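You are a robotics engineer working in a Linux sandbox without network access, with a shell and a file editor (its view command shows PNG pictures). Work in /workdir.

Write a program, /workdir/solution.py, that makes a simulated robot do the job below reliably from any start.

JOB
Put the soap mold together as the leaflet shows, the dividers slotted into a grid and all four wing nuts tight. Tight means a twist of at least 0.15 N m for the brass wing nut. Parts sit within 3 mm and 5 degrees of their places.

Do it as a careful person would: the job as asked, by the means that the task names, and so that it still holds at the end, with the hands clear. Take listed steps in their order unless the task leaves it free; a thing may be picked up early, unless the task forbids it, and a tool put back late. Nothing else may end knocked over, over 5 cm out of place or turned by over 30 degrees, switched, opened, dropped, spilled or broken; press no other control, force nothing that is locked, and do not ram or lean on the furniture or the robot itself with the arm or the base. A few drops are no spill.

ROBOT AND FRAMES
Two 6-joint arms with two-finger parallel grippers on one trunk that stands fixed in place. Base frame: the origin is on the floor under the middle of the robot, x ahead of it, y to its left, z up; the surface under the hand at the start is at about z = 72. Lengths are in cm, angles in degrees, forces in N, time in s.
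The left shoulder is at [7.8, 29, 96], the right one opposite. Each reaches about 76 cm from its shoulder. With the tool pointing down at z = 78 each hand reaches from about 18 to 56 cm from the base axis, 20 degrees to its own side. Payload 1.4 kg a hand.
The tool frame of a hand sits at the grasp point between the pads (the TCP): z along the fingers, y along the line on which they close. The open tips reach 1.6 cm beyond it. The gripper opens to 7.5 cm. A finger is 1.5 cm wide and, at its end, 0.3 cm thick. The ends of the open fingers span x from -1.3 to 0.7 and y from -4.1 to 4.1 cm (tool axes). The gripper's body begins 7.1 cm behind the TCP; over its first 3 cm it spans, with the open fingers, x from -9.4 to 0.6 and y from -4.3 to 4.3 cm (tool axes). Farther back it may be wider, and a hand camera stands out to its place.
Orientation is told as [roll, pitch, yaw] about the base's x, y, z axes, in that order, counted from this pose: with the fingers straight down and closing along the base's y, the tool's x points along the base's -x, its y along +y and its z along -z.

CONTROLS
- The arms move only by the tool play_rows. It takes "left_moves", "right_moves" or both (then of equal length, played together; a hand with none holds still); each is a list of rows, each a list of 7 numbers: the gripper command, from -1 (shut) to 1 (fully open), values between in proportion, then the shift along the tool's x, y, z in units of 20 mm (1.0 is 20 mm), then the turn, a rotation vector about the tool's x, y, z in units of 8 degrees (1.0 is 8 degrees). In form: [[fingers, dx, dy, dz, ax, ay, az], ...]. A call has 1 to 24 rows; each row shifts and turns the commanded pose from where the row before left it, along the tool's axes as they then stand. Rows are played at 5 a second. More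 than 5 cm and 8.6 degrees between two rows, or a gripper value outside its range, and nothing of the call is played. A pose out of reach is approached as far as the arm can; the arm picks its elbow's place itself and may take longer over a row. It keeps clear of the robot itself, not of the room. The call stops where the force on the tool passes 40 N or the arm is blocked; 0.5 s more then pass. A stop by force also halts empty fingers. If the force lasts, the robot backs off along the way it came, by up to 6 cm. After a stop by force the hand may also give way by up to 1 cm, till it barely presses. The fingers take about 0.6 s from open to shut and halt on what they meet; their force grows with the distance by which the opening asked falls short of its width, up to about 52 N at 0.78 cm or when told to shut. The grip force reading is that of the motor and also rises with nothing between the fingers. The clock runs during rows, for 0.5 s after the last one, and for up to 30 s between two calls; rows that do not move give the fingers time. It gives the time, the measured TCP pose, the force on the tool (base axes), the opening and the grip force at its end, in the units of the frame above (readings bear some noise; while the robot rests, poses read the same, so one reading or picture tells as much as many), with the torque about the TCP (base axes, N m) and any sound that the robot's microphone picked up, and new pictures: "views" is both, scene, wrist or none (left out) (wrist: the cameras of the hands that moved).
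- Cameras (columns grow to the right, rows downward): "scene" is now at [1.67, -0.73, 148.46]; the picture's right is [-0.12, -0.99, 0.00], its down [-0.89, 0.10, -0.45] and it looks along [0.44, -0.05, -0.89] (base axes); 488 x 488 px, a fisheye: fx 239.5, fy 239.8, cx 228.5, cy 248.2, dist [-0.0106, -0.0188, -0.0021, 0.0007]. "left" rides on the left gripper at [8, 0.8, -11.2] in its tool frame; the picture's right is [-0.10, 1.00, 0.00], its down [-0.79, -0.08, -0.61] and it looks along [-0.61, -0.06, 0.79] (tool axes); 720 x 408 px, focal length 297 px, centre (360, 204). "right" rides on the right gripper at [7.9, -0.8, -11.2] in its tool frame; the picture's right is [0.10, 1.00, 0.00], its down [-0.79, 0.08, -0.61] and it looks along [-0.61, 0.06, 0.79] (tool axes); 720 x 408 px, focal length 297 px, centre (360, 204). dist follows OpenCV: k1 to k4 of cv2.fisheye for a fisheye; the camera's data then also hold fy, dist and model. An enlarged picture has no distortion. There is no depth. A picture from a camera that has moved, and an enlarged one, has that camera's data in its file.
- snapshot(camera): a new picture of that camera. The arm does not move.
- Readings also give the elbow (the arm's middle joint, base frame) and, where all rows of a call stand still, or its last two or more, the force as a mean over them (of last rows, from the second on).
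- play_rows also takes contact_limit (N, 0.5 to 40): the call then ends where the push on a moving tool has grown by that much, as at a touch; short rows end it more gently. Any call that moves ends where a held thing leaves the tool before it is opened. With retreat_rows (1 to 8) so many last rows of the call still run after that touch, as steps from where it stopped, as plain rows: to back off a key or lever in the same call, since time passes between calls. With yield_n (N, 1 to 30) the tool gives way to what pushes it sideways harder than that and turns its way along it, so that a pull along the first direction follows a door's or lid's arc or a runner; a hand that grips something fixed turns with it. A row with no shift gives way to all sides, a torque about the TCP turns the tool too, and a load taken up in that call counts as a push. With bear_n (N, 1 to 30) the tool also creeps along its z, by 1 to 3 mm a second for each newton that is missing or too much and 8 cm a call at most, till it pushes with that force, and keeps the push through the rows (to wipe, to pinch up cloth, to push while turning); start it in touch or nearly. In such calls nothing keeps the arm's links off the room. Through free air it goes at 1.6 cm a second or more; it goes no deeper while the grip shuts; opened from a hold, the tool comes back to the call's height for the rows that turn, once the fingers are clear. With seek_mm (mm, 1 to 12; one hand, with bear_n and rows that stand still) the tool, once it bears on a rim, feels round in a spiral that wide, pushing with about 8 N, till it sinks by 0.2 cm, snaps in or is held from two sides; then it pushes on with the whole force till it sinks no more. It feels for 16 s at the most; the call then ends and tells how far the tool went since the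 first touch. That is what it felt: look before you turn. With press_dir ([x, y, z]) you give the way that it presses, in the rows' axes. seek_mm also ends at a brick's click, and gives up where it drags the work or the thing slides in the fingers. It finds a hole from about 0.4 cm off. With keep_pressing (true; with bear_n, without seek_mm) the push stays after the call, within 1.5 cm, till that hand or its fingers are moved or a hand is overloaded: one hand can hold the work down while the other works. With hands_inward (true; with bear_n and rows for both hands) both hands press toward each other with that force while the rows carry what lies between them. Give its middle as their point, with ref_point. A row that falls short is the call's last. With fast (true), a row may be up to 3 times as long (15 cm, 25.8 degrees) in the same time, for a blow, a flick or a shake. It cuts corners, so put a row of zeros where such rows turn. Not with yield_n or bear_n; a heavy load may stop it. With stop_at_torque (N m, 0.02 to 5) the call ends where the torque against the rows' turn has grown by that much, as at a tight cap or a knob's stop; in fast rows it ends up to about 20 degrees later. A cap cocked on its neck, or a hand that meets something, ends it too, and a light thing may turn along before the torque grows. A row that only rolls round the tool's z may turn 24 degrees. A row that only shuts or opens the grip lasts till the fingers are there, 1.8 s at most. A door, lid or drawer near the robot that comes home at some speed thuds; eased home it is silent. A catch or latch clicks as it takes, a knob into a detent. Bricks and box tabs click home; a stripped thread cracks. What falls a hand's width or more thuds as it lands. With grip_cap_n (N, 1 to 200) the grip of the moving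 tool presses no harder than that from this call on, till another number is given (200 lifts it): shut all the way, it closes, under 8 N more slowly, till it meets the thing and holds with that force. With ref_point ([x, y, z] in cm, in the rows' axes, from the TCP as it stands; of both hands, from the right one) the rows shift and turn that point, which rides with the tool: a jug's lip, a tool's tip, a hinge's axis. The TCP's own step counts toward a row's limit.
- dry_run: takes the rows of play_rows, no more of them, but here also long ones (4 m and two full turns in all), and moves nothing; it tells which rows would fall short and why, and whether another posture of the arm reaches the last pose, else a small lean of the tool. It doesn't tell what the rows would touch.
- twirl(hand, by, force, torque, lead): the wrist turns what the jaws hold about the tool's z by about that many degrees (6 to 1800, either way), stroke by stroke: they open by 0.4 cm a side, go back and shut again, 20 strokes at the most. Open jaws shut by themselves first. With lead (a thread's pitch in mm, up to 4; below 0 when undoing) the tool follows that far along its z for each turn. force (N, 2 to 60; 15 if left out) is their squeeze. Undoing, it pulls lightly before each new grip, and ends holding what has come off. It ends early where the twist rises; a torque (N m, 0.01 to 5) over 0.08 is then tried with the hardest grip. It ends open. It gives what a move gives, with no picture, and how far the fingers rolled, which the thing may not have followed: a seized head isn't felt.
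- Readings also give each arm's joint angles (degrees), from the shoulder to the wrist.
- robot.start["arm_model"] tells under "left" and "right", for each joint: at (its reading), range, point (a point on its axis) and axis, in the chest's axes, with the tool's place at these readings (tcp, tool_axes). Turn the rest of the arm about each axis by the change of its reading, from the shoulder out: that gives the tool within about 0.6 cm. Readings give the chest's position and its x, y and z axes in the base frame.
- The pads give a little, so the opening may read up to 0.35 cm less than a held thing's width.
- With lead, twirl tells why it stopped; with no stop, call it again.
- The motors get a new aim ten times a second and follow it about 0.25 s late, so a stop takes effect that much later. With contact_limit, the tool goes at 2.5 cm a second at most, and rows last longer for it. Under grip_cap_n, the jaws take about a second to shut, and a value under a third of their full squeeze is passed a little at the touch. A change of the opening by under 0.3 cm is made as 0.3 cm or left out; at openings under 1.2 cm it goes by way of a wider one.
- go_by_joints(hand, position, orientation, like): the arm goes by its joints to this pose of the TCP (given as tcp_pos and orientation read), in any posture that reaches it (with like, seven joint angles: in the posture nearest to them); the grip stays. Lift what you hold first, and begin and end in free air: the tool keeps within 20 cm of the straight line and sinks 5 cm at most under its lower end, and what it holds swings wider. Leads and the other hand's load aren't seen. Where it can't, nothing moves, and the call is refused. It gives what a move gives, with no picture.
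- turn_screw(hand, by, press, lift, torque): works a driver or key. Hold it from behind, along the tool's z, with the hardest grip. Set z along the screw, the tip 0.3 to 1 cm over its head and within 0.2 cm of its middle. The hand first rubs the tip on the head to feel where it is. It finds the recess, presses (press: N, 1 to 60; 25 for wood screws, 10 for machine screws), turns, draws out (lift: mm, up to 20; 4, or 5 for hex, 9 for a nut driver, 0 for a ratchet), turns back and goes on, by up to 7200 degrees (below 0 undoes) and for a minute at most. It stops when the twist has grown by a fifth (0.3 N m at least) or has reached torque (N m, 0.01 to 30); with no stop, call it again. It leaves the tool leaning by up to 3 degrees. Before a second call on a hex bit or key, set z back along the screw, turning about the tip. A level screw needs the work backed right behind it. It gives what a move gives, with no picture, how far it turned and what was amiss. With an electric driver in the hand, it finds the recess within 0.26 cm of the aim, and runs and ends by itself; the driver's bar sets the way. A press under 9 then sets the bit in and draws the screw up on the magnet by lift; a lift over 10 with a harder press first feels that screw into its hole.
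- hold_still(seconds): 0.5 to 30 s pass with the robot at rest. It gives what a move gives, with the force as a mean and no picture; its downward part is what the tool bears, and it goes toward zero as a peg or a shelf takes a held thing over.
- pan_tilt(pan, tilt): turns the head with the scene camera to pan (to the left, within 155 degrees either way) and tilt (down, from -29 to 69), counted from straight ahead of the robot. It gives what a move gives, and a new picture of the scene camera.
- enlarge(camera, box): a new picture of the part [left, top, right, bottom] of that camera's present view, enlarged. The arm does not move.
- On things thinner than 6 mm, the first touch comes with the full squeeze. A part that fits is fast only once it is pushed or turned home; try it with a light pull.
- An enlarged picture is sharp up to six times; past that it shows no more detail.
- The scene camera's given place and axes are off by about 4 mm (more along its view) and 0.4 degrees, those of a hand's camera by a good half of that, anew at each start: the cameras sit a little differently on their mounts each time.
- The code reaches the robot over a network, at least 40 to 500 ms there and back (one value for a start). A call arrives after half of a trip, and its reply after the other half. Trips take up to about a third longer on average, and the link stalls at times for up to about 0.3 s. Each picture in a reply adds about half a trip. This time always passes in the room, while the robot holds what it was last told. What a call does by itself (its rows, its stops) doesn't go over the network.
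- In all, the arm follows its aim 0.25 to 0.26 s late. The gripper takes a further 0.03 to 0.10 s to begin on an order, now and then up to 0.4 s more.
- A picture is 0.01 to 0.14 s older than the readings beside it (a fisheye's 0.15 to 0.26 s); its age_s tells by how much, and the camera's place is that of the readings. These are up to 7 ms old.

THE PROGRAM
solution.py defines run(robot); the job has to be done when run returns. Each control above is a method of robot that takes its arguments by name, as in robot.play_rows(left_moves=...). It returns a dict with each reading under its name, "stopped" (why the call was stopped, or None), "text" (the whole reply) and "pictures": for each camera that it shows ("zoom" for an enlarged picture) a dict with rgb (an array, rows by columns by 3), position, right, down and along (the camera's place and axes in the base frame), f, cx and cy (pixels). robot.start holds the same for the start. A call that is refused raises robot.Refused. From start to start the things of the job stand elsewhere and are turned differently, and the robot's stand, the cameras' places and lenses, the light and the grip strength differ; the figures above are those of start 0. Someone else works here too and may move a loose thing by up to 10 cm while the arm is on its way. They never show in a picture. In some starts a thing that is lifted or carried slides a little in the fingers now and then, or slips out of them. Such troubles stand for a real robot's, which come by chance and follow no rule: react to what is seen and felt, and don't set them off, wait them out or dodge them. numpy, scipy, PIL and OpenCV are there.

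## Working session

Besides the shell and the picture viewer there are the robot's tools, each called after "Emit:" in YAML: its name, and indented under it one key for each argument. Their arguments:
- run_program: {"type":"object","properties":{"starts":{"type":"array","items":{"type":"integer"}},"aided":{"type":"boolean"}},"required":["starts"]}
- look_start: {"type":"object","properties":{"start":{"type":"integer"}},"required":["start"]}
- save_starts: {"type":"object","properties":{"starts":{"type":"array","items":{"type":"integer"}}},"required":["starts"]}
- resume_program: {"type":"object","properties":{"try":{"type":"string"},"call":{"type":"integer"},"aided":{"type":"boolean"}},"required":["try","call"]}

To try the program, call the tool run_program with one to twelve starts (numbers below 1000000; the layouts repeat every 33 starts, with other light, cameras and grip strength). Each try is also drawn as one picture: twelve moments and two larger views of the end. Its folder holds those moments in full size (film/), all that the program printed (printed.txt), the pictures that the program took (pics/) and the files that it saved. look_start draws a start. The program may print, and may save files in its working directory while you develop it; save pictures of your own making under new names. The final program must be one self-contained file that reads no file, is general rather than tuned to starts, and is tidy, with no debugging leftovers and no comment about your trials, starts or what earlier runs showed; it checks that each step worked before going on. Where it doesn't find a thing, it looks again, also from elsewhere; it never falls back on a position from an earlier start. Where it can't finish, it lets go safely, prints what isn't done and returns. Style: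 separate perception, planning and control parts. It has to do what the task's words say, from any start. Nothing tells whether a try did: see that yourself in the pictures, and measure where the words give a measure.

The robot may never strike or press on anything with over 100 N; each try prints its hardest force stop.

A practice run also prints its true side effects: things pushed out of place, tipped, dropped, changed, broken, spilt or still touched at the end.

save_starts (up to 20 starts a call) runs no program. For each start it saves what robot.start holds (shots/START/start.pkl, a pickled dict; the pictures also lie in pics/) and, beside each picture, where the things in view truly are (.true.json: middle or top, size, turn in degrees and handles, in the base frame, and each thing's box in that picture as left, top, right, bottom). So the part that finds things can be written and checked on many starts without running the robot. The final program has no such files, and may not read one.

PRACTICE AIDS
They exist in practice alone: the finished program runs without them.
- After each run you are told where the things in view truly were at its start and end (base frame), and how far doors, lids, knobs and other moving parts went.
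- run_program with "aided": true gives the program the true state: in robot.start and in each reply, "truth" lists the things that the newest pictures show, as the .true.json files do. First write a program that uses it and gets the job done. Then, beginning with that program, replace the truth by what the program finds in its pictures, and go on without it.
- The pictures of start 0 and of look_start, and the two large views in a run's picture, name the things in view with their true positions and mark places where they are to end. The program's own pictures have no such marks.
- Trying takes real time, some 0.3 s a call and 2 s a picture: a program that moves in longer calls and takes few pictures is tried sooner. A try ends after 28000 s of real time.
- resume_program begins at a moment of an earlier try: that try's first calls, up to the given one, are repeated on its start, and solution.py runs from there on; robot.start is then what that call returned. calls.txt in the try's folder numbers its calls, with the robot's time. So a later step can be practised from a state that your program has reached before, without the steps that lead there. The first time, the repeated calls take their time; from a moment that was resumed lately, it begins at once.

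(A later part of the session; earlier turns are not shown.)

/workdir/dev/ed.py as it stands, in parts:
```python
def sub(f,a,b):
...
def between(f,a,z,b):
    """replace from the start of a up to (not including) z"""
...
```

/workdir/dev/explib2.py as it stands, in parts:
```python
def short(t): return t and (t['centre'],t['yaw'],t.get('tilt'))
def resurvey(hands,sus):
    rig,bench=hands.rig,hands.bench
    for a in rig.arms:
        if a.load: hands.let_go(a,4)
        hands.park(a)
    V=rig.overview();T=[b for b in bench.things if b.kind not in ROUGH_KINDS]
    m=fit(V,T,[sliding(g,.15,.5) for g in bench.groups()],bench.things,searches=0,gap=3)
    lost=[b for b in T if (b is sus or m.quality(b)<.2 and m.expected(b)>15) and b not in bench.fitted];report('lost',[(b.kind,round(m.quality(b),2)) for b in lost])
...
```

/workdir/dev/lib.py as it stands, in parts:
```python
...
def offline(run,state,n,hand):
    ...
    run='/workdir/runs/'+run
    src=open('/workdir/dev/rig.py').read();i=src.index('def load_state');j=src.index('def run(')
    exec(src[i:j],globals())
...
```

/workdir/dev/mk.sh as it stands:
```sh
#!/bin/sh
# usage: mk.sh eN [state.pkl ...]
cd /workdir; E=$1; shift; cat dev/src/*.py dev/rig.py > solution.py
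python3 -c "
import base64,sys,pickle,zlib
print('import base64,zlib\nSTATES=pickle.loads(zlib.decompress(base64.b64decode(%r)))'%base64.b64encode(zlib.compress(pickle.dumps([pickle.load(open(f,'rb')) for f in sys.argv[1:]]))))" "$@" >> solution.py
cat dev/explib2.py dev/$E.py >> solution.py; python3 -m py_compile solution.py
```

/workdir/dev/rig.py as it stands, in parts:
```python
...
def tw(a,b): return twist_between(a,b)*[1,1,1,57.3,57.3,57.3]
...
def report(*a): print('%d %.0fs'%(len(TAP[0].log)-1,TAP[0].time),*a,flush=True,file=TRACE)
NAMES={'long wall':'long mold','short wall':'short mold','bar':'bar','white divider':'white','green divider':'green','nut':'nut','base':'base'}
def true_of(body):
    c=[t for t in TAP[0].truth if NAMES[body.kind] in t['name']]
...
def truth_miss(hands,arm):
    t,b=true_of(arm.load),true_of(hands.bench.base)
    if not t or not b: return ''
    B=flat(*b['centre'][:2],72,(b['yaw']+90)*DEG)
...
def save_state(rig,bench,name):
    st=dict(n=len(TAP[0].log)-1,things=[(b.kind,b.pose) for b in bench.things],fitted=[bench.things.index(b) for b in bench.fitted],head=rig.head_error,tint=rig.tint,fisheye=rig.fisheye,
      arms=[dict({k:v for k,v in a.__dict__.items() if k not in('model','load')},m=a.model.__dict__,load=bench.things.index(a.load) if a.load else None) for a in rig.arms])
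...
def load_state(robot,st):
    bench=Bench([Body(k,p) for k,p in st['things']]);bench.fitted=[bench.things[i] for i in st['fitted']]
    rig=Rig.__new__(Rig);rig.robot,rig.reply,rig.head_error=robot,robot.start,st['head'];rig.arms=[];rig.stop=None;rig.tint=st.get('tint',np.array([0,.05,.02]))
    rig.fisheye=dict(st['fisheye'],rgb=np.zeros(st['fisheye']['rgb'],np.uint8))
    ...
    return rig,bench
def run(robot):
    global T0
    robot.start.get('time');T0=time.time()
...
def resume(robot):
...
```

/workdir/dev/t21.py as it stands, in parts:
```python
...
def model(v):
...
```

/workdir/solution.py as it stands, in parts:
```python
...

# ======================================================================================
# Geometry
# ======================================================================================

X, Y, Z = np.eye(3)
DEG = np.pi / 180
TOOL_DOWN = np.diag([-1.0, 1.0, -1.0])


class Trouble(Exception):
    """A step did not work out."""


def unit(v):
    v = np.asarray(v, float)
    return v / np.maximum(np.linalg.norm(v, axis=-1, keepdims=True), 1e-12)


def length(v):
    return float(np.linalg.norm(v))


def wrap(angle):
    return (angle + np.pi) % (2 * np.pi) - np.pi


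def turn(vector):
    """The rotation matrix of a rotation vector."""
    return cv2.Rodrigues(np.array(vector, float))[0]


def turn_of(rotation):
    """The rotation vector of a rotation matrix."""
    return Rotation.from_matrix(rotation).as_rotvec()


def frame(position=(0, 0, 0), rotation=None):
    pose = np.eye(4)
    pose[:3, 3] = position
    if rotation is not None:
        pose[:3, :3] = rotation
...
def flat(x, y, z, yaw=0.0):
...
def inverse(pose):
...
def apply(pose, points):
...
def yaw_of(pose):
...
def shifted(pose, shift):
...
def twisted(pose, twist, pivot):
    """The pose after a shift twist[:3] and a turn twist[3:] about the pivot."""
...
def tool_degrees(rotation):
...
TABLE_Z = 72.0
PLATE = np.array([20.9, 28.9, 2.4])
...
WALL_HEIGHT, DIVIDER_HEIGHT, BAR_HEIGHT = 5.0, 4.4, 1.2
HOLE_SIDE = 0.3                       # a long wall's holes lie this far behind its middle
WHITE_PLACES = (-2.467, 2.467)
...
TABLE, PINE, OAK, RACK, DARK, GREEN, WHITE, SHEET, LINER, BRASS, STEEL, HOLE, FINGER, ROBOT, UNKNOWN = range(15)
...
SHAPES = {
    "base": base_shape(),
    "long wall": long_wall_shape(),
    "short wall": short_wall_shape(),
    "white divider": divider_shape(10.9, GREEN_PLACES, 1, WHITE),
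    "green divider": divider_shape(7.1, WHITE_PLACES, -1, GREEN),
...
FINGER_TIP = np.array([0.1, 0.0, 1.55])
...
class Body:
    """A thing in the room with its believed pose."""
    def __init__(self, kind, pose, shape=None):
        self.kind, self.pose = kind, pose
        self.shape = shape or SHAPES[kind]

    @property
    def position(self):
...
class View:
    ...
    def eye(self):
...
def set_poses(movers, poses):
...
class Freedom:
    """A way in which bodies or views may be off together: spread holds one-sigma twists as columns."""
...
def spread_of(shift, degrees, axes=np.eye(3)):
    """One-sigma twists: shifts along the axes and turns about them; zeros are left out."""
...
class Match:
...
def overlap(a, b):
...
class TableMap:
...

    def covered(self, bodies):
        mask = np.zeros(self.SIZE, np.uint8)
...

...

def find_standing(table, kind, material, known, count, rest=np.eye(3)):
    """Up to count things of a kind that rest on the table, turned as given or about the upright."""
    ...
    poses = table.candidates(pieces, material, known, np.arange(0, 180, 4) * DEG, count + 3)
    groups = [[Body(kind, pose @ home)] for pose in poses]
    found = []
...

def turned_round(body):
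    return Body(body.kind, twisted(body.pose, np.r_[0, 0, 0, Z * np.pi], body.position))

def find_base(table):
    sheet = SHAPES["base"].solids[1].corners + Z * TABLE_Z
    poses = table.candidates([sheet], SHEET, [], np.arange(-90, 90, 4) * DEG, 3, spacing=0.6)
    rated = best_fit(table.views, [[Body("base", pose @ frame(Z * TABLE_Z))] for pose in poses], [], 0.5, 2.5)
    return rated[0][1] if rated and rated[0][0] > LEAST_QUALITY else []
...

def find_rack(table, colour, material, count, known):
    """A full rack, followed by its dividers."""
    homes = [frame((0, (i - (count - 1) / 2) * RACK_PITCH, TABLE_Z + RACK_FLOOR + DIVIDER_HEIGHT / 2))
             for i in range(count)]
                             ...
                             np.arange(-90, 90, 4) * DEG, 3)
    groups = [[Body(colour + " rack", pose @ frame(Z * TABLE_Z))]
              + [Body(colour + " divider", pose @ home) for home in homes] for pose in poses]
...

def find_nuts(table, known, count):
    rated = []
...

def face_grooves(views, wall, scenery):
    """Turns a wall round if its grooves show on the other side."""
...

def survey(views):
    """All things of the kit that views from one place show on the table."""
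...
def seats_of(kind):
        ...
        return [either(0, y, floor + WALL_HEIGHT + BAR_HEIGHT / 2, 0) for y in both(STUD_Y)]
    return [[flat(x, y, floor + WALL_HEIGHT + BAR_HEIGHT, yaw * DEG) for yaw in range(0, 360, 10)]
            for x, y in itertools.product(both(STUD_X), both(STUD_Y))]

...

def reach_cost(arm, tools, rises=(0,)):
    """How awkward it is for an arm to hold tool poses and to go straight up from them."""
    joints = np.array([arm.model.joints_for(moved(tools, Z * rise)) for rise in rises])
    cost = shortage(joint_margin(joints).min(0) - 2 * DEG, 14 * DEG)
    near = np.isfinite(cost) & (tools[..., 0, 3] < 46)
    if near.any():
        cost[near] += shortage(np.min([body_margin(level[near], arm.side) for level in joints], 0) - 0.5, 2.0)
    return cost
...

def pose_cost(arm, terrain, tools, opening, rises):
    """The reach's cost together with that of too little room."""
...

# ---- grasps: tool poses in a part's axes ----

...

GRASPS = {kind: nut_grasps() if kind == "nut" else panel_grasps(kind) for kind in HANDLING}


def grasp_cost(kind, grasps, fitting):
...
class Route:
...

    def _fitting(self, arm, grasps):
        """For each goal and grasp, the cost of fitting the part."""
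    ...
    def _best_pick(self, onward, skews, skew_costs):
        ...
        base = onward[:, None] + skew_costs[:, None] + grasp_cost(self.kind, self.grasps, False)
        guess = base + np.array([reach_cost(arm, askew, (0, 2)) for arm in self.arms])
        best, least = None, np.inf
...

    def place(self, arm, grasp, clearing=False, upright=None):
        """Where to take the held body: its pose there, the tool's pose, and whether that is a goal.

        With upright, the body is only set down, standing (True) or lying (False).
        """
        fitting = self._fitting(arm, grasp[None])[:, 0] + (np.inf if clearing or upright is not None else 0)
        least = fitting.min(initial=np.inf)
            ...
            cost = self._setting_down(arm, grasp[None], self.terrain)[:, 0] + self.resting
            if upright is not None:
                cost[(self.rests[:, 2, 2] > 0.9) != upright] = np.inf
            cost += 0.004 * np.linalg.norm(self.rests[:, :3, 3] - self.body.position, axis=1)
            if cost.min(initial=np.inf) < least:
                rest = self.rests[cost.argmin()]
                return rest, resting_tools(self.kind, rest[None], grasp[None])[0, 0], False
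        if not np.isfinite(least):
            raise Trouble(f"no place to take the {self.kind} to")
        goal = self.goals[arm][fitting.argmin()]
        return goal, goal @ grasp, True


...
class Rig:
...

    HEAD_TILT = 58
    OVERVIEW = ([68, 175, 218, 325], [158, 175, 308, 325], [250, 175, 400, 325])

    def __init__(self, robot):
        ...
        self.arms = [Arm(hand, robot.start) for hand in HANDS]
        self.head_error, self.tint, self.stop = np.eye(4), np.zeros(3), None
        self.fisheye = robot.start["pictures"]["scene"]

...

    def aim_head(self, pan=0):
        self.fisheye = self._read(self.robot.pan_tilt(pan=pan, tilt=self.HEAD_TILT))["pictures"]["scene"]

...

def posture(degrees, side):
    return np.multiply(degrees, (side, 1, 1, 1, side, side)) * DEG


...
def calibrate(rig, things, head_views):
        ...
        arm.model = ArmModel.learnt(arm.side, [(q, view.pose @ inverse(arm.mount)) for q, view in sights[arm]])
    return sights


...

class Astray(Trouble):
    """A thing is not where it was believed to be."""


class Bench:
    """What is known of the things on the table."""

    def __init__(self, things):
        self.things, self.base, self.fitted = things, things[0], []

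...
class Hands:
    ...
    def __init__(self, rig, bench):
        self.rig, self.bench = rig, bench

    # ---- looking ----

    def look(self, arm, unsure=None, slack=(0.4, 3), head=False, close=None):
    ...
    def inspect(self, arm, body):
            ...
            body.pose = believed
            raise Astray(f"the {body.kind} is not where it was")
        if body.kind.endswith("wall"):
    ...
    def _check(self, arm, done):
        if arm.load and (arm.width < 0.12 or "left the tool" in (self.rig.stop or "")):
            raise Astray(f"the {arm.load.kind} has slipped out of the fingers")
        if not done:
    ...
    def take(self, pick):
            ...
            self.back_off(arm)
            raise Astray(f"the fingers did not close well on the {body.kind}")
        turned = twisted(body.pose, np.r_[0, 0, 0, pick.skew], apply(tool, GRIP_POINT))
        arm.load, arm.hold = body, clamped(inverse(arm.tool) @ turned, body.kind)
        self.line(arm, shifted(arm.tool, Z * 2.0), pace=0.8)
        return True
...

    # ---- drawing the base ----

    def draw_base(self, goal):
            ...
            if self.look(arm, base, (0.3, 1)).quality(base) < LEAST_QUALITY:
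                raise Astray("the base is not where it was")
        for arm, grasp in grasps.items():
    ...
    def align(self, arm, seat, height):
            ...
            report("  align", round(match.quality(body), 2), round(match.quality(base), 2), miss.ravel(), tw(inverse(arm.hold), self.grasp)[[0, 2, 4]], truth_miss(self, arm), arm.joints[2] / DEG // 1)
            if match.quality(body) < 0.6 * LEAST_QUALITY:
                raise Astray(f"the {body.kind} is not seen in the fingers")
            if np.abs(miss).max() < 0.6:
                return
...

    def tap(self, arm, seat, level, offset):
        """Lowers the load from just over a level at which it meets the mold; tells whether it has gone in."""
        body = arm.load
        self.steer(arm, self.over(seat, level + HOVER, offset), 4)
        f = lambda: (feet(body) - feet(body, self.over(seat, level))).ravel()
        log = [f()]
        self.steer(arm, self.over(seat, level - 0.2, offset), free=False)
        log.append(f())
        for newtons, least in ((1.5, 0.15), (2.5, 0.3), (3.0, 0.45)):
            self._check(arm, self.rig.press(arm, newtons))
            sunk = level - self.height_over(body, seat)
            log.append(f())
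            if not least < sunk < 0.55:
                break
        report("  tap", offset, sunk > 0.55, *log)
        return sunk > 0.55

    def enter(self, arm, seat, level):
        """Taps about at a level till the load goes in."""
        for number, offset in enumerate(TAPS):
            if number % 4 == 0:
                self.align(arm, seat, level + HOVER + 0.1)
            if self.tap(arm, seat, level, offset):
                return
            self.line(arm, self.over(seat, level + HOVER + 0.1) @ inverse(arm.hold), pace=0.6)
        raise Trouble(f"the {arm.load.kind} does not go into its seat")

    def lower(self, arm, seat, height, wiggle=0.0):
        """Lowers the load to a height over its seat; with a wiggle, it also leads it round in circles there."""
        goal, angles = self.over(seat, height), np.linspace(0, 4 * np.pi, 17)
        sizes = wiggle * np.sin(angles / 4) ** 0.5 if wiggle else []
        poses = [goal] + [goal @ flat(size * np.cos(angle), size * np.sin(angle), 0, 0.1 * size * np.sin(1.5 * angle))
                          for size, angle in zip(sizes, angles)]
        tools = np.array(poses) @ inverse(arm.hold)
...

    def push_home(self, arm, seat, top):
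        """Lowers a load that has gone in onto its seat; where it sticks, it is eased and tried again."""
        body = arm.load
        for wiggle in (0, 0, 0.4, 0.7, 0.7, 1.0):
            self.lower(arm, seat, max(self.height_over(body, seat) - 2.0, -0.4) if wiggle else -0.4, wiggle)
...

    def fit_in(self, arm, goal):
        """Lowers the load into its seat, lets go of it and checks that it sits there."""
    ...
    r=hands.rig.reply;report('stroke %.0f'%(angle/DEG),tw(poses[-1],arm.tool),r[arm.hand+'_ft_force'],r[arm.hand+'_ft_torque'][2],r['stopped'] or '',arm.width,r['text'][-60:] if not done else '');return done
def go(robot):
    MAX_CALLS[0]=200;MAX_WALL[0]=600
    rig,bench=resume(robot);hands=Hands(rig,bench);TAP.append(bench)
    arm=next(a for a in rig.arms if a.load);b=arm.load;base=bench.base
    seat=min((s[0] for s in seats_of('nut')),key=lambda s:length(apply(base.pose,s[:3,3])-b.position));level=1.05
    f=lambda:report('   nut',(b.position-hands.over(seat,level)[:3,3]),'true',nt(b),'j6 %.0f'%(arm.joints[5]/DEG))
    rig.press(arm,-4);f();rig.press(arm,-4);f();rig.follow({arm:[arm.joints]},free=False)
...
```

```bash
cd /workdir/dev; cat > p.py <<'EOF'
from ed import *
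# ---- planning: leeway and shunned picks
sub('e','''def reach_cost(arm, tools, rises=(0,)):''','''def reach_cost(arm, tools, rises=(0,), leeway=0.0):''')
sub('e','joint_margin(joints).min(0) - 2 * DEG, 14 * DEG)','joint_margin(joints).min(0) - (2 - 5 * leeway) * DEG, 14 * DEG)')
sub('e','''shortage(np.min([body_margin(level[near], arm.side) for level in joints], 0) - 0.5, 2.0)''','''shortage(np.min([body_margin(level[near], arm.side) for level in joints], 0) - 0.5 + leeway, 2.0)''')
between('e','def pose_cost(','# ---- grasps','''def pose_cost(arm, terrain, tools, opening, rises, leeway=0.0):
    """The reach's cost together with that of too little room; a leeway gives up some of the margins."""
    cost = reach_cost(arm, tools, rises, leeway)
    possible = np.isfinite(cost)
    cost[possible] += shortage(terrain.room(tools[possible], opening) + leeway, 1.0)
    return cost


''')
sub('e','def _fitting(self, arm, grasps):','def _fitting(self, arm, grasps, leeway=0.0):')
sub('e','(0, level + 1)) \\','(0, level + 1), leeway) \\')
sub('e','''fitting = self._fitting(arm, grasp[None])[:, 0] + (np.inf if clearing or upright is not None else 0)''','''fitting = self._fitting(arm, grasp[None], 0.35)[:, 0] + (np.inf if clearing else 0)''')
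sub('e','''    def place(self, arm, grasp, clearing=False, upright=None):
        """Where to take the held body: its pose there, the tool's pose, and whether that is a goal.

        With upright, the body is only set down, standing (True) or lying (False).
        """''','''    def place(self, arm, grasp, clearing=False):
        """Where to take the held body: its pose there, and whether that is a goal."""''')
sub('e','''            if upright is not None:
                cost[(self.rests[:, 2, 2] > 0.9) != upright] = np.inf
''','')
sub('e','''                rest = self.rests[cost.argmin()]
                return rest, resting_tools(self.kind, rest[None], grasp[None])[0, 0], False
''','''                return self.rests[cost.argmin()], False
''')
sub('e','''        goal = self.goals[arm][fitting.argmin()]
        return goal, goal @ grasp, True
''','''        return self.goals[arm][fitting.argmin()], True
''')
sub('e','''        guess = base + np.array''','''        for arm, grasp in self.body.setbacks:
            base[self.arms.index(arm), :, np.abs(self.grasps - grasp).max((1, 2)) < 0.1] += 0.5
        guess = base + np.array''')
sub('b','''        self.shape = shape or SHAPES[kind]
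''','''        self.shape = shape or SHAPES[kind]
        self.setbacks = []                # the arms and grasps with which handling it has failed
''')
# ---- perception
between('c2','def find_standing(','def turned_round','''def standing_candidates(table, kind, known):
    """Walls or bars that may stand on the table, each with the quality of its fit."""
    home = rest_pose(kind, np.eye(3))
    poses = table.candidates([apply(home, SHAPES[kind].corners)], DARK if kind == "bar" else PINE, known,
                             np.arange(0, 180, 4) * DEG, 6)
    rated = best_fit(table.views, [[Body(kind, pose @ home)] for pose in poses], known, 0.4, 2.5)
    return [(quality, body) for quality, (body,) in rated if table.bears(body)]


''')
sub('c2','''    def covered(self, bodies):''','''    def bears(self, body):
        """Whether all of a body stands on the part of the table that is seen."""
        cells = np.clip(np.rint((footprint(body) - self.ORIGIN) / self.CELL).astype(int), 0, self.SIZE - 1)
        return bool(cv2.dilate(self.table, np.ones((9, 9), np.uint8))[tuple(cells.T)].all())

    def covered(self, bodies):''')
between('c2','def find_nuts(','def face_grooves','''def nut_candidates(table, known):
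    spots = table.blobs(BRASS, known, 0.8, 9)
    return [identify_nut(table.views, spot + (table.eye[:2] - spot) * 0.75 / (table.eye[2] - TABLE_Z), known, 0.25)
            for spot in spots]


def find_parts(table, kind, known, count, bias=lambda body: 0):
    """Up to count loose parts of a kind, among what the known things leave unexplained."""
    rated = nut_candidates(table, known) if kind == "nut" else standing_candidates(table, kind, known)
    found = []
    for quality, body in sorted(rated, key=lambda pair: -pair[0] - bias(pair[1])):
        if min(quality, quality + bias(body)) > LEAST_QUALITY and len(found) < count \\
                and all(overlap(body, other) < 2 for other in known + found):
            found.append(body)
    if kind.endswith("wall"):
        for wall in found:
            face_grooves(table.views, wall, known + found)
    return found


def find_moved(views, group, scenery):
    """Searches the ground round a group of bodies for where it has gone; tells whether it was found."""
    before, pivot = [body.pose for body in group], group[0].position
    targets = [body for body in group if body.kind not in ROUGH_KINDS] or group
    rated = []
    for x, y, yaw in itertools.product(np.arange(-10, 11, 4.0), np.arange(-10, 11, 4.0), np.array([0, -18, 18]) * DEG):
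        if np.hypot(x, y) < 12:
            set_poses(group, [twisted(pose, np.r_[x, y, 0, Z * yaw], pivot) for pose in before])
            match = fit(views, targets, [sliding(group, 1.3, 6)], scenery, searches=2, gap=14.0)
            rated.append((match.quality() * min(match.expected() / 30, 1), [body.pose for body in group]))
    quality, poses = max(rated, key=lambda pair: pair[0])
    set_poses(group, poses if quality > 0.35 else before)
    return quality > 0.35


''')
between('c2','def survey(views):','\n\n\n# =====','') if 0 else None
between('c2','def survey(views):',None,'''KIT = {"base": 1, "leaflet": 1, "green rack": 1, "white rack": 1, "long wall": 2, "short wall": 2, "bar": 2, "nut": 4}


def lacking(things):
    """How many things of each kind are still to be found."""
    return collections.Counter(KIT) - collections.Counter(body.kind for body in things)


def survey(views, known=()):
    """The things of the kit, other than those known, that views from one place show on the table."""
    table, things = TableMap(views), list(known)
    for kind, count in lacking(known).items():
        if kind == "base":
            things += find_base(table, things)
        elif kind == "leaflet":
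            things += find_leaflet(table, things)
        elif kind.endswith("rack"):
            things += find_rack(table, kind, things)
        else:
            things += find_parts(table, kind, things, count)
    return things[len(known):]


def qualities(views, things):
    """For each thing that the views should show well enough to tell, how well they bear it out."""
    targets = [body for body in things if body.kind not in ROUGH_KINDS]
    match = fit(views, targets, [Freedom([view], view.eye, spread_of(0.02, 0.02)) for view in views], things,
                searches=0, gap=4.0)
    return {body: match.quality(body) for body in targets if match.expected(body) > (8 if body.kind == "nut" else 25)}


''')
sub('c2','''def find_base(table):''','''def find_base(table, known):''')
sub('c2','SHEET, [], np.arange(-90, 90, 4) * DEG, 3, spacing=0.6)','SHEET, known, np.arange(-90, 90, 4) * DEG, 3, spacing=0.6)')
sub('c2','for pose in poses], [], 0.5, 2.5)','for pose in poses], known, 0.5, 2.5)')
sub('c2','''def find_rack(table, colour, material, count, known):
    """A full rack, followed by its dividers."""
''','''def find_rack(table, kind, known):
    """A full rack, followed by its dividers."""
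    colour, material, count = ("green", GREEN, 4) if kind == "green rack" else ("white", WHITE, 2)
''')
sub('c2','Body(colour + " rack", pose','Body(kind, pose')
# ---- skills
sub('h','''class Astray(Trouble):
    """A thing is not where it was believed to be."""
''','''class Astray(Trouble):
    """A thing is not where it was believed to be."""

    def __init__(self, body, what):
        super().__init__(f"the {body.kind} {what}")
        self.body = body
''')
sub('h','raise Astray(f"the {body.kind} is not where it was")','raise Astray(body, "is not where it was")')
sub('h','''            raise Astray(f"the {arm.load.kind} has slipped out of the fingers")''','''            body, arm.load, arm.hold = arm.load, None, None
            raise Astray(body, "has slipped out of the fingers")''')
sub('h','raise Astray(f"the fingers did not close well on the {body.kind}")','raise Astray(body, "did not come to sit well in the fingers")')
sub('h','raise Astray("the base is not where it was")','raise Astray(base, "is not where it was")')
sub('h','''            if match.quality(body) < 0.6 * LEAST_QUALITY:
                raise Astray(f"the {body.kind} is not seen in the fingers")
''','''            if match.quality(base, *self.bench.fitted) < LEAST_QUALITY:
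                raise Astray(base, "is not where it was")
            if match.quality(body) < 0.6 * LEAST_QUALITY:
                raise Trouble(f"the {body.kind} does not sit in the fingers as it should")
''')
sub('h','self.things, self.base, self.fitted = things, things[0], []','''self.things, self.fitted, self.tight = things, [], []
        self.base = next(body for body in things if body.kind == "base")''')
sub('h','''        self.rig, self.bench = rig, bench
''','''        self.rig, self.bench = rig, bench
        self.views = []                   # the pictures of the last look
        self.origin = None                # the tool's pose when it took its load
''')
sub('h','''        arm.load, arm.hold = body, clamped(inverse(arm.tool) @ turned, body.kind)
''','''        arm.load, arm.hold, self.origin = body, clamped(inverse(arm.tool) @ turned, body.kind), arm.tool
''')
sub('h','''    # ---- drawing the base ----''','''    def put_back(self, arm):
        """Returns the load to where it was taken."""
        self.travel(arm, shifted(self.origin, Z * 2.5))
        self.line(arm, shifted(self.origin, Z * 0.4), pace=0.8)
        self.touch_down(arm, self.origin)
        self.let_go(arm, min(arm.width + 1.4, FULL_OPENING))
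        self.back_off(arm)

    # ---- drawing the base ----''')
between('h','TAPS = ','class Astray','''TAPS = [0.045 * np.sqrt(max(i - 1, 0)) * np.array([np.cos(2.4 * i), np.sin(2.4 * i)]) for i in range(28)]
THREAD, LEAD_IN = 0.1, 0.45  # the studs' pitch, and how far a nut sinks over a stud before its thread takes
TIGHT = 0.26                 # the twist, in N m, at which a nut is left
WING_ROOM = 4.6              # an opening at which the fingers pass round a nut's wings


''')
between('h','    def tap(self','    def lower(','''    def tap(self, arm, seat, level, offset):
        """Lowers the load from just over a level at which it meets the mold; tells whether it has gone in."""
        body = arm.load
        enough = 0.22 if body.kind == "nut" else 0.55
        self.steer(arm, self.over(seat, level + HOVER, offset), 4)
        f = lambda: (feet(body) - feet(body, self.over(seat, level))).ravel()[:3 if body.kind == "nut" else 6]   # DEV
        log = [f()]   # DEV
        self.steer(arm, self.over(seat, level - 0.2, offset), free=False)
        log.append(f())   # DEV
        for newtons, least in ((1.5, 0.15), (2.5, 0.3), (3.0, 0.45)):
            self._check(arm, self.rig.press(arm, newtons))
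            sunk = level - self.height_over(body, seat)
            log.append(f())   # DEV
            if not least < sunk < enough:
                break
        report("  tap", offset, sunk > enough, *log, truth_miss(self, arm))
        return sunk > enough

    def enter(self, arm, seat):
        """Taps about over a seat till the load goes in."""
        kind = arm.load.kind
        level = HANDLING[kind].level
        self.grasp = inverse(arm.hold)   # DEV
        self.travel(arm, self.over(seat, level + 1.3) @ inverse(arm.hold))
        for number, offset in enumerate(TAPS):
            if number % 4 == 0:
                self.align(arm, seat, level + HOVER + 0.1)
            if self.tap(arm, seat, level, offset) and (kind != "nut" or self.catch_thread(arm, seat)):
                return
            self.line(arm, self.over(seat, level + HOVER + 0.1) @ inverse(arm.hold), pace=0.6)
        raise Trouble(f"the {kind} does not go into its seat")

''')
between('h','    def fit_in(',None,'''    def sight_in_mold(self, arm, body):
        """A copy of a fitted part, at the height and turn at which new pictures show it."""
        bench, small = self.bench, body.kind == "nut"
        match = self.look(arm, bench.base, (0.2, 0.5), head=not small, close=body.position if small else None)
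        if match.quality(bench.base, *bench.fitted) < LEAST_QUALITY:
            raise Astray(bench.base, "is not where it was")
        seen = Body(body.kind, body.pose)
        spread = spread_of((0, 0, 0.25), (0, 0, 8) if small else (0, 1, 0), body.pose[:3, :3])
        match = fit(self.views, [seen], [Freedom([seen], seen.position, spread)],
                    [other for other in bench.things if other is not body], searches=2, gap=3.0)
        report("  seen", round(match.quality(), 2), tw(body.pose, seen.pose)[2:], match.doubt(seen, feet(seen)[0])[2].round(2))
        if match.quality() < 0.6 * LEAST_QUALITY:
            bench.fitted.remove(body)
            raise Astray(body, "has not stayed in the mold")
        return seen

    def fit_in(self, arm, goal):
        """Lowers the load into its seat, lets go of it and checks that it sits there."""
        body, seat = arm.load, inverse(self.bench.base.pose) @ goal
        self.enter(arm, seat)
        for _ in range(3):
            if not self.push_home(arm, seat):
                self.lower(arm, seat, HANDLING[body.kind].level + 1.3)
                raise Trouble(f"the {body.kind} sticks on the way to its seat")
            grasp = inverse(arm.hold)
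            self.let_go(arm, arm.width + 1.2)
            body.pose = self.over(seat, 0)
            self.bench.fitted.append(body)
            self.back_off(arm)
            seen = self.sight_in_mold(arm, body)
            if self.height_over(seen, seat) < 0.3:
                return
            self.line(arm, seen.pose @ grasp, pace=0.8)
            self.grip(arm, body, seen.pose)
            self.bench.fitted.remove(body)
        raise Trouble(f"the {body.kind} does not stay down in its seat")

    def grip(self, arm, body, pose):
        """Shuts the fingers on a part in the mold."""
        self.rig.set_opening([arm], 0)
        if not abs(arm.width - HANDLING[body.kind].thickness) < 0.28:
            self.let_go(arm, HANDLING[body.kind].thickness + 1.2)
            raise Trouble(f"the fingers did not close well on the {body.kind} in the mold")
        arm.load, arm.hold = body, clamped(inverse(arm.tool) @ pose, body.kind)

    # ---- screwing ----

    def wind(self, arm, axis, angle, newtons=0.0, step=7.5 * DEG, **options):
        """Turns the hand about an upright axis, bearing down a little; tells whether the twist has stopped it."""
        shares = np.linspace(0, 1, int(abs(angle) / step) + 2)[1:]
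        path = arm.joints_for(np.array([twisted(arm.tool, np.r_[0, 0, 0, Z * angle * share], axis) for share in shares]))
        if joint_margin(path).min() < -1 * DEG:
            raise Trouble(f"the {arm.hand} arm cannot turn round the stud")
        commands = [command + Chain(joints, arm.side).bend(-Z * newtons)
                    for command, joints in zip(arm.commands_along(path), path)]
        done = self.rig.send({arm: commands}, **options)
        resisted = "torque grew" in (self.rig.stop or "")
        self._check(arm, done or resisted)
        return resisted

    def catch_thread(self, arm, seat):
        """Gives a nut on a stud's tip half a turn, and tries with a light pull whether its thread has taken."""
        nut, axis = arm.load, self.over(seat, 0)[:3, 3]
        start = yaw_of(arm.tool)
        cocked = self.wind(arm, axis, -190 * DEG, newtons=2.0, stop_at_torque=0.2)
        low = nut.position[2]
        if not cocked:
            self._check(arm, self.rig.press(arm, -4.0))
        report("  catch", cocked, round(low - axis[2], 2), round(nut.position[2] - low, 2), truth_miss(self, arm))
        if not cocked and nut.position[2] - low < 0.5:
            self.rig.follow({arm: [arm.joints]}, free=False)
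            return True
        self.wind(arm, axis, (start - yaw_of(arm.tool)) % (2 * np.pi), newtons=-1.0)
        self.line(arm, shifted(arm.tool, Z * 0.7), pace=0.5)
        return False

    def regrip(self, arm, nut, look):
        """Takes a nut on its stud by the hub, with the wrist wound back; gives the turn that a stroke can make."""
        axis, height = nut.position, nut.position[2] - self.bench.base.position[2]
        start = yaw_of(upright_tool(arm, axis + Z * 2, STROKE))
        short = (start - yaw_of(nut.pose @ HUB_GRASP) + 10 * DEG) % np.pi - 10 * DEG
        tool = flat(*axis, start - short - yaw_of(HUB_GRASP)) @ HUB_GRASP
        arm.opening = WING_ROOM
        if length(arm.tool[:3, 3] - tool[:3, 3]) < 1.0:
            self.wind(arm, axis, (yaw_of(tool) - yaw_of(arm.tool) + 30 * DEG) % (2 * np.pi) - 30 * DEG)
        else:
            self.travel(arm, shifted(tool, Z * 2.5))
        grasp = inverse(nut.pose) @ tool
        if look:
            nut.pose = self.sight_in_mold(arm, nut).pose
            nut.pose[2, 3] = max(nut.position[2], TABLE_Z + NUT_SEAT)
        if length(arm.tool[:3, 3] - tool[:3, 3]) > 1.0:
            self.line(arm, nut.pose @ grasp, pace=0.8)
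        self.rig.settle(arm, nut.pose @ grasp, FINGER_TIP, [0.12, 0.2, 0.1] + [2 * DEG] * 3, 3)
        self.grip(arm, nut, nut.pose)
        return short - np.pi

    def release_nut(self, arm, axis, drop):
        """Lets go of a nut that is on its stud, and notes how far it has gone down."""
        nut = arm.load
        self.let_go(arm, WING_ROOM)
        nut.pose = flat(*axis[:2], max(axis[2] - drop, TABLE_Z + NUT_SEAT), yaw_of(nut.pose))
        if nut not in self.bench.fitted:
            self.bench.fitted.append(nut)

    def start_nut(self, arm, goal):
        """Brings the held nut onto a stud's thread."""
        seat = inverse(self.bench.base.pose) @ goal
        self.enter(arm, seat)
        self.release_nut(arm, self.over(seat, HANDLING["nut"].level)[:3, 3], LEAD_IN + THREAD / 2)

    def tighten(self, arm, nut):
        """Turns a nut down by half turns till it resists, and tries once more, slowly, that it does."""
        for stroke in range(24):
            angle = self.regrip(arm, nut, look=stroke % 4 == 0)
            axis, yaw = nut.position.copy(), yaw_of(arm.tool)
            resisted = self.wind(arm, axis, angle, stop_at_torque=TIGHT)
            first = yaw_of(arm.tool)   # DEV
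            tight = resisted and self.wind(arm, axis, -16 * DEG, step=1.5 * DEG, stop_at_torque=TIGHT)
            turned = (yaw - yaw_of(arm.tool) + 0.2) % (2 * np.pi) - 0.2
            if resisted: report("  stroke", stroke, round(turned / DEG), round(wrap(first - yaw_of(arm.tool)) / DEG), tight, true_of(nut) and true_of(nut)["foot_top_z"])   # DEV
            self.release_nut(arm, axis, THREAD * turned / (2 * np.pi))
            if tight:
                self.back_off(arm, 2.5)
                if self.sight_in_mold(arm, nut).position[2] > TABLE_Z + NUT_SEAT + 0.3:
                    raise Trouble("a nut binds before it is down on its bar")
                return
        raise Trouble("a nut does not come tight")


''')
sub('h','''    def push_home(self, arm, seat, top):
        """Lowers a load that has gone in onto its seat; where it sticks, it is eased and tried again."""
        body = arm.load
''','''    def push_home(self, arm, seat):
        """Lowers a load that has gone in onto its seat; where it sticks, it is eased and tried again."""
        body, top = arm.load, HANDLING[arm.load.kind].level
''')
sub('h','''        axis, height = nut.position, nut.position[2] - self.bench.base.position[2]
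''','''        axis = nut.position
''')
sub('e','''GRASPS = {kind: nut_grasps() if kind == "nut" else panel_grasps(kind) for kind in HANDLING}
''','''GRASPS = {kind: nut_grasps() if kind == "nut" else panel_grasps(kind) for kind in HANDLING}
HUB_GRASP = GRASPS["nut"][0]
''')
sub('e','flat(x, y, floor + WALL_HEIGHT + BAR_HEIGHT, yaw * DEG) for yaw in range(0, 360, 10)]\n            for x, y','flat(x, y, NUT_SEAT)] for x, y')
sub('b','HOLE_SIDE = 0.3 ','NUT_SEAT = PLATE[2] + WALL_HEIGHT + BAR_HEIGHT\nHOLE_SIDE = 0.3 ')
sub('f','''    HEAD_TILT = 58
''','''    HEAD_TILT = 58
''')
sub('g','''    return sights
''','''    return hand_views
''')
open('/workdir/dev/src/i_job.py','w').write('''# ======================================================================================
# The job
# ======================================================================================

ORDER = ("long wall", "short wall", "white divider", "green divider", "bar", "nut")     # as the leaflet shows


class Job:
    """Puts the mold together step by step; a step that goes wrong is looked into and tried again."""

    def __init__(self, robot):
        self.rig = Rig(robot)
        self.arms = self.rig.arms
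        self.bench = self.hands = None
        self.pick = None                  # the last pick that was begun
        self.false_leads = []             # things as they were believed to be, but were not found by the hand

    def run(self):
        self.get_bearings()
        self.bring_base_near()
        for kind in ORDER:
            self.persist(lambda: self.fit_next(kind), 10 + 6 * len(seats_of(kind)))
        self.bench.tight = self.bench.tight[-1:]
        self.persist(self.tighten_next, 10)
        for arm in self.arms:
            self.hands.park(arm)

    def persist(self, step, tries):
        """Repeats a step till it tells that it has nothing left to do."""
        last = Trouble("a step makes no headway")
        for _ in range(tries):
            try:
                if not step():
                    return
            except (Trouble, self.rig.robot.Refused) as trouble:
                last = trouble
                report("TROUBLE", trouble)
                self.recover(trouble)
        raise Trouble(str(last))

    # ---- finding things ----

    def get_bearings(self):
        """Finds the kit, learns the arms' errors from it, and checks each find with the hand cameras."""
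        rig = self.rig
        rig.follow({arm: spaced(arm.side, [arm.joints, posture(PARKED, arm.side)], 3.5) for arm in self.arms})
        things = []
        for pan in (0, 12, -12):
            rig.aim_head(pan)
            views = rig.overview()
            things = survey(views)
            if sum(lacking(things).values()) < 4 and "base" not in lacking(things):
                break
        hand_views = calibrate(rig, things, views)
        rated = qualities(hand_views, things)
        report("survey", dict(lacking(things)), [(b.kind[:7], round(q, 2)) for b, q in rated.items() if q < 0.4])
        things = [body for group in rigid_groups(things) for body in group
                  if min(rated.get(member, 1) for member in group) > LEAST_QUALITY]
        if rig.pan:
            rig.aim_head(0)
        for outlook in [[view] for view in hand_views] + [views]:
            if lacking(things):
                found = survey(outlook, things)
                if found: report("found", [(b.kind, b.position) for b in found])   # DEV
                things += self.borne_out(found, things, hand_views + views)
        if "base" in lacking(things):
            raise Trouble("the mold's base is not to be seen")
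        self.bench = Bench(things)
        self.hands = Hands(rig, self.bench)
        if lacking(things).keys() - {"leaflet"}:
            self.search()
        save_state(rig, self.bench, "calibrated")

    @staticmethod
    def borne_out(found, known, views):
        """Those of some new finds that views from several places bear out, fitted to them."""
        kept = []
        for group in rigid_groups(found):
            targets = [body for body in group if body.kind not in ROUGH_KINDS] or group
            if fit(views, targets, resting_freedoms(group, 0.3, 2), known + found, gap=5.0).quality() > 0.3:
                kept += group
        return kept

    def outlooks(self):
        """Views of the table from one place after another: from the head, then from the hands."""
        for arm in self.arms:
            self.hands.park(arm)
        yield self.rig.overview()
        for place, arm in itertools.product([PARKED] + LOOKOUTS, self.arms):
            self.hands.travel(arm, arm.model.tool(posture(place, arm.side)))
            self.hands.look(arm)
            yield self.hands.views

    def bias(self, body, missed):
        """A find is likelier near where a thing went missing, and less so where the hand has found nothing."""
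        away = min([length(body.position - other.position) for other in missed if other.kind == body.kind], default=0)
        doubts = sum(lead.kind == body.kind and length(lead.position - body.position) < 1.5 for lead in self.false_leads)
        return -0.003 * np.clip(away - 12, 0, 25) - 0.03 * doubts

    def search(self, suspect=None):
        """Checks all things against new pictures, and looks for those that are not where they were."""
        bench, missed, moved = self.bench, [], []
        held = [arm.load for arm in self.arms if arm.load]
        for number, views in enumerate(self.outlooks()):
            if number == 0:
                rated = qualities(views, bench.things)
                for group in bench.groups():
                    worth = np.mean([rated[body] for body in group if body in rated] or [1])
                    single = len(group) == 1 and group[0].kind in KIT.keys() & HANDLING.keys()
                    if group[0] not in held and (worth < 0.2 or suspect in group and (single or worth < 0.35)):
                        (missed if single else moved).append(group)
                missed = [group[0] for group in missed]
                bench.things[:] = [body for body in bench.things if body not in missed]
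                report("lost", [(b.kind, round(rated.get(b, -1), 2)) for b in missed], [g[0].kind for g in moved])
            moved = [group for group in moved if not find_moved(views, group, bench.things)]
            table = TableMap(views)
            for kind, count in lacking(bench.things).items():
                if kind.endswith("rack"):
                    bench.things += find_rack(table, kind, bench.things)
                elif kind in HANDLING:
                    for body in find_parts(table, kind, bench.things, count, lambda find: self.bias(find, missed)):
                        body.setbacks = [s for old in missed for s in old.setbacks if overlap(old, body) > 0]
                        bench.things.append(body)
                        report("found", number, body.kind, body.position, body.pose[2, 2].round(1))
            if not moved and not lacking(bench.things).keys() - {"leaflet"}:
                return
        raise Trouble("not found: " + ", ".join([group[0].kind for group in moved] + list(lacking(bench.things))))

    def recover(self, trouble):
        """Gets the hands clear after a step has gone wrong, and looks anew where things may have moved."""
        hands, pick = self.hands, self.pick
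        if pick:
            pick.body.setbacks.append((pick.arm, pick.grasp))
        try:
            for arm in self.arms:
                self.get_clear(arm)
                if arm.load and not arm.load.kind.endswith("divider") and len(arm.load.setbacks) % 2 == 0:
                    hands.put_back(arm)
        except Trouble as further:
            report("FURTHER", further)
            trouble = further if isinstance(further, Astray) else trouble
        if isinstance(trouble, Astray):
            self.false_leads.append(Body(trouble.body.kind, trouble.body.pose))
            self.search(trouble.body)

    def get_clear(self, arm):
        """Raises a hand from what it is at; a nut that is on its stud is left there."""
        if arm.load in self.bench.fitted:
            self.hands.release_nut(arm, arm.load.position, 0)
        elif not arm.load and arm.opening < arm.width + 0.1 < 3.0:
            self.hands.let_go(arm, arm.width + 1.2)
        if arm.tool[2, 3] < 86:
            self.hands.back_off(arm)

    # ---- moving parts ----

    def route(self, body, base_pose, later=None, keep_free=()):
        goals = goals_for(self.arms, body.kind, self.bench.free_seats(body.kind, base_pose))
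        return Route(self.arms, body, goals, self.bench.terrain(body), later, keep_free)

    def move(self, routes, clearing=False):
        """Takes the part with the cheapest route one move further: into the mold, or to a better place."""
        hands = self.hands
        arm = next((arm for arm in self.arms if arm.load), None)
        if arm:
            route = next(route for route in routes if route.body is arm.load)
        else:
            (cost, self.pick), route = min(((route.pick(clearing), route) for route in routes), key=lambda o: o[0][0])
            report("plan", route.kind, round(cost, 2), route.body.position)
            if self.pick is None:
                raise Trouble(f"no way to take the {route.kind}")
            arm = self.pick.arm
            if not hands.take(self.pick):
                return
        pose, final = route.place(arm, inverse(arm.hold), clearing)
        if not final and not (self.pick.skewed and route.kind == "nut"):
            match = hands.look(arm, close=arm.load.position if route.kind == "nut" else None)
            report("  held", round(match.quality(arm.load), 2), tw(self.pick.grasp, inverse(arm.hold)), short(true_of(arm.load)))
            pose, final = route.place(arm, inverse(arm.hold), clearing)
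        if not final:
            hands.set_down(arm, pose, inverse(arm.hold))
            report("  true", short(true_of(route.body)))
        elif route.kind == "nut":
            hands.start_nut(arm, pose)
        else:
            hands.fit_in(arm, pose)
        if final: report("FITTED", route.kind, short(true_of(route.body))); save_state(self.rig, self.bench, route.kind.replace(" ", "_"))   # DEV
        self.pick = None

    def bring_base_near(self):
        """Clears a way for the base and draws it to where the hands reach all of it."""
        bench = self.bench
        goal = base_goal(self.arms, bench.things, bench.base)

        def step():
            blocking = [arm.load for arm in self.arms if arm.load] or in_the_way(bench.things, bench.base, goal)
            if blocking:
                future = Body("base", goal)
                later = Terrain([future] + [b for b in bench.things if b is not bench.base and b not in blocking])
                keep_free = [grown(corridor(bench.base, goal), 2), grown(footprint(future), 4.5)]
                self.move([self.route(body, goal, later, keep_free) for body in blocking], clearing=True)
                return True
            if length(bench.base.position - goal[:3, 3]) < 3 and base_place_cost(self.arms, bench.base.pose) \\
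                    < base_place_cost(self.arms, goal) + 2:
                return False
            self.hands.draw_base(goal)
            return True

        self.persist(step, 30)
        save_state(self.rig, bench, "drawn")

    def fit_next(self, kind):
        """Makes one move toward having all parts of a kind in place; tells False once they are."""
        bench = self.bench
        if not any(arm.load for arm in self.arms) and self.tighten_next():
            return True
        if not bench.free_seats(kind):
            return False
        if not bench.loose(kind):
            raise Trouble(f"a {kind} is missing")
        keep_free = [grown(footprint(bench.base), 3)]
        self.move([self.route(body, bench.base.pose, None, keep_free) for body in bench.loose(kind)])
        return True

    def tighten_next(self):
        """Tightens a nut that is on its stud and not known to be tight; tells False if there is none."""
        for nut in self.bench.fitted:
            if nut.kind == "nut" and nut not in self.bench.tight:
                arm = min(self.arms, key=lambda arm: stroke_cost(arm, nut.position + Z * 2)
                          + 0.5 * (length(arm.tool[:3, 3] - nut.position) > 4))
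                self.hands.tighten(arm, nut)
                self.bench.tight.append(nut)
                report("TIGHT", short(true_of(nut))); save_state(self.rig, self.bench, "tight")   # DEV
                return True
        return False

    # ---- ending early ----

    def give_up(self, trouble):
        """Puts down what is held, takes the hands away and tells what is not done."""
        for arm in self.arms if self.hands else ():
            try:
                self.get_clear(arm)
                if arm.load:
                    self.hands.put_back(arm)
                self.hands.park(arm)
            except (Trouble, self.rig.robot.Refused) as further:
                print("While letting go:", further)
        left = [f"{len(self.bench.free_seats(kind))} x {kind}" for kind in ORDER
                if self.bench.free_seats(kind)] if self.bench else ["all parts"]
        slack = 4 - len(self.bench.tight) if self.bench else 4
        print(f"Not done, because {trouble}. Still to fit: {', '.join(left) or 'nothing'}; nuts not tight: {slack}.")


def run(robot):
    job = Job(robot)
    try:
        job.run()
        print("The mold is together and all four wing nuts are tight.")
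    except (Trouble, robot.Refused) as trouble:
        job.give_up(trouble)
''')
sub('f','''        self.head_error, self.tint, self.stop = np.eye(4), np.zeros(3), None
''','''        self.head_error, self.tint, self.stop, self.pan = np.eye(4), np.zeros(3), None, 0
''')
sub('f','''    def aim_head(self, pan=0):
''','''    def aim_head(self, pan):
        self.pan = pan
''')
sub('g','''

def posture(''','''LOOKOUTS = [(12, 12, 24, -36, 0, 0), (40, 25, 0, -25, 0, 0), (-14, 48, -33, -10, 0, 0), (20, 48, -33, -25, 0, 0),
            (-28, 16, 14, -30, 0, 9), (-50, 5, 25, -30, 0, -40)]


def posture(''')
# harness
R='/workdir/dev/rig.py'
sub(R,"def run(robot):\n    global","job_run=run\ndef run(robot):\n    global")
sub(R,"head=rig.head_error,","tight=[bench.things.index(b) for b in bench.tight],head=rig.head_error,")
sub(R,"    rig=Rig.__new__(Rig);","    bench.tight=[bench.things[i] for i in st.get('tight',[])]\n    rig=Rig.__new__(Rig);rig.pan=0;")
sub(R,"""    t,b=true_of(arm.load),true_of(hands.bench.base)
""","""    t,b=true_of(arm.load),true_of(hands.bench.base) or LASTB[0];LASTB[0]=b
""")
sub(R,"def true_of(body):","LASTB=[None]\ndef true_of(body):")
open('/workdir/dev/explib2.py','w').write('''def short(t): return t and (t['centre'],t['yaw'],t.get('tilt'))
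def resumed_job(robot):
    rig,bench=resume(robot);job=Job.__new__(Job)
    job.rig,job.arms,job.bench,job.hands,job.pick,job.false_leads=rig,rig.arms,bench,Hands(rig,bench),None,[]
    job.get_bearings=lambda:None
    if bench.fitted: job.bring_base_near=lambda:None
    return job
''')
open('/workdir/dev/e22.py','w').write('''def go(robot):
    MAX_CALLS[0]=1500;MAX_WALL[0]=3600
    job_run(robot)
''')
open('/workdir/dev/e23.py','w').write('''def go(robot):
    MAX_CALLS[0]=700;MAX_WALL[0]=1500
    job=resumed_job(robot)
    try: job.run();print('DONE')
    except Trouble as e: job.give_up(e)
''')
EOF
python3 p.py; cd ..; sh dev/mk.sh e23 runs/030_start7/state_0422*; python3 -m pyflakes solution.py 2>/dev/null | head; python3 - <<'EOF'
exec(open('/workdir/dev/lib.py').read())
for p in [PARKED]+LOOKOUTS:
    q=posture(p,1);t=Chain(q,1).tool;print(p,t[:3,3],tool_degrees(t[:3,:3]),body_margin(q[None],1), apply(t,(8,0,-11.2))+(t[:3,:3]@[-.61,0,.79])*(72-apply(t,(8,0,-11.2))[2])/(t[:3,:3]@[-.61,0,.79])[2])
print(HUB_GRASP)
EOF
```

```text
(71, 9, 7, -16, 0, -11) [14.   55.82 97.06] [ 0.  0. 60.] [8.77] [24.   73.14 72.  ]
(12, 12, 24, -36, 0, 0) [31.86 35.5  88.25] [ 0.  0. 12.] [9.4] [44.76 38.24 72.  ]
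(40, 25, 0, -25, 0, 0) [31.66 51.53 90.98] [ 0.  0. 40.] [11.] [43.38 61.37 72.  ]
(-14, 48, -33, -10, 0, 0) [45.16 20.24 89.56] [ -0.   5. -14.] [19.42] [56.68 17.36 72.  ]
(20, 48, -33, -25, 0, 0) [49.86 45.96 88.69] [  0. -10.  20.] [21.14] [67.8  52.49 72.  ]
(-28, 16, 14, -30, 0, 9) [31.41 15.71 90.29] [  0.   0. -19.] [11.95] [45.38 10.9  72.  ]
(-50, 5, 25, -30, 0, -40) [24.33 12.55 91.22] [ -0.   0. -90.] [3.03] [24.33 -2.93 72.  ]
[[ 1.   -0.    0.    0.02]
 [ 0.   -1.    0.    0.  ]
 [ 0.    0.   -1.    1.85]
 [ 0.    0.    0.    1.  ]]
```

```bash
cd /workdir/dev; cat > p.py <<'EOF'
from ed import *
sub('h','''    def release_nut(self, arm, axis, drop):
        """Lets go of a nut that is on its stud, and notes how far it has gone down."""
        nut = arm.load
        self.let_go(arm, WING_ROOM)
        nut.pose = flat(*axis[:2], max(axis[2] - drop, TABLE_Z + NUT_SEAT), yaw_of(nut.pose))
''','''    def release_nut(self, arm, height):
        """Lets go of a nut that is on a stud, at about a height over its seat."""
        nut = arm.load
        self.let_go(arm, WING_ROOM)
        seat = min((self.over(seat[0], max(height, 0))[:3, 3] for seat in seats_of("nut")),
                   key=lambda place: length(place - nut.position))
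        nut.pose = flat(*seat, yaw_of(nut.pose))
''')
sub('h','''        seat = inverse(self.bench.base.pose) @ goal
        self.enter(arm, seat)
        self.release_nut(arm, self.over(seat, HANDLING["nut"].level)[:3, 3], LEAD_IN + THREAD / 2)
''','''        self.enter(arm, inverse(self.bench.base.pose) @ goal)
        self.release_nut(arm, HANDLING["nut"].level - LEAD_IN - THREAD / 2)
''')
sub('h','self.release_nut(arm, axis, THREAD * turned / (2 * np.pi))','self.release_nut(arm, axis[2] - TABLE_Z - NUT_SEAT - THREAD * turned / (2 * np.pi))')
sub('i','self.hands.release_nut(arm, arm.load.position, 0)','self.hands.release_nut(arm, 0.3)')
EOF
python3 p.py; cd ..; sh dev/mk.sh e23 runs/030_start7/state_0422*
```

```text
(no output)
```

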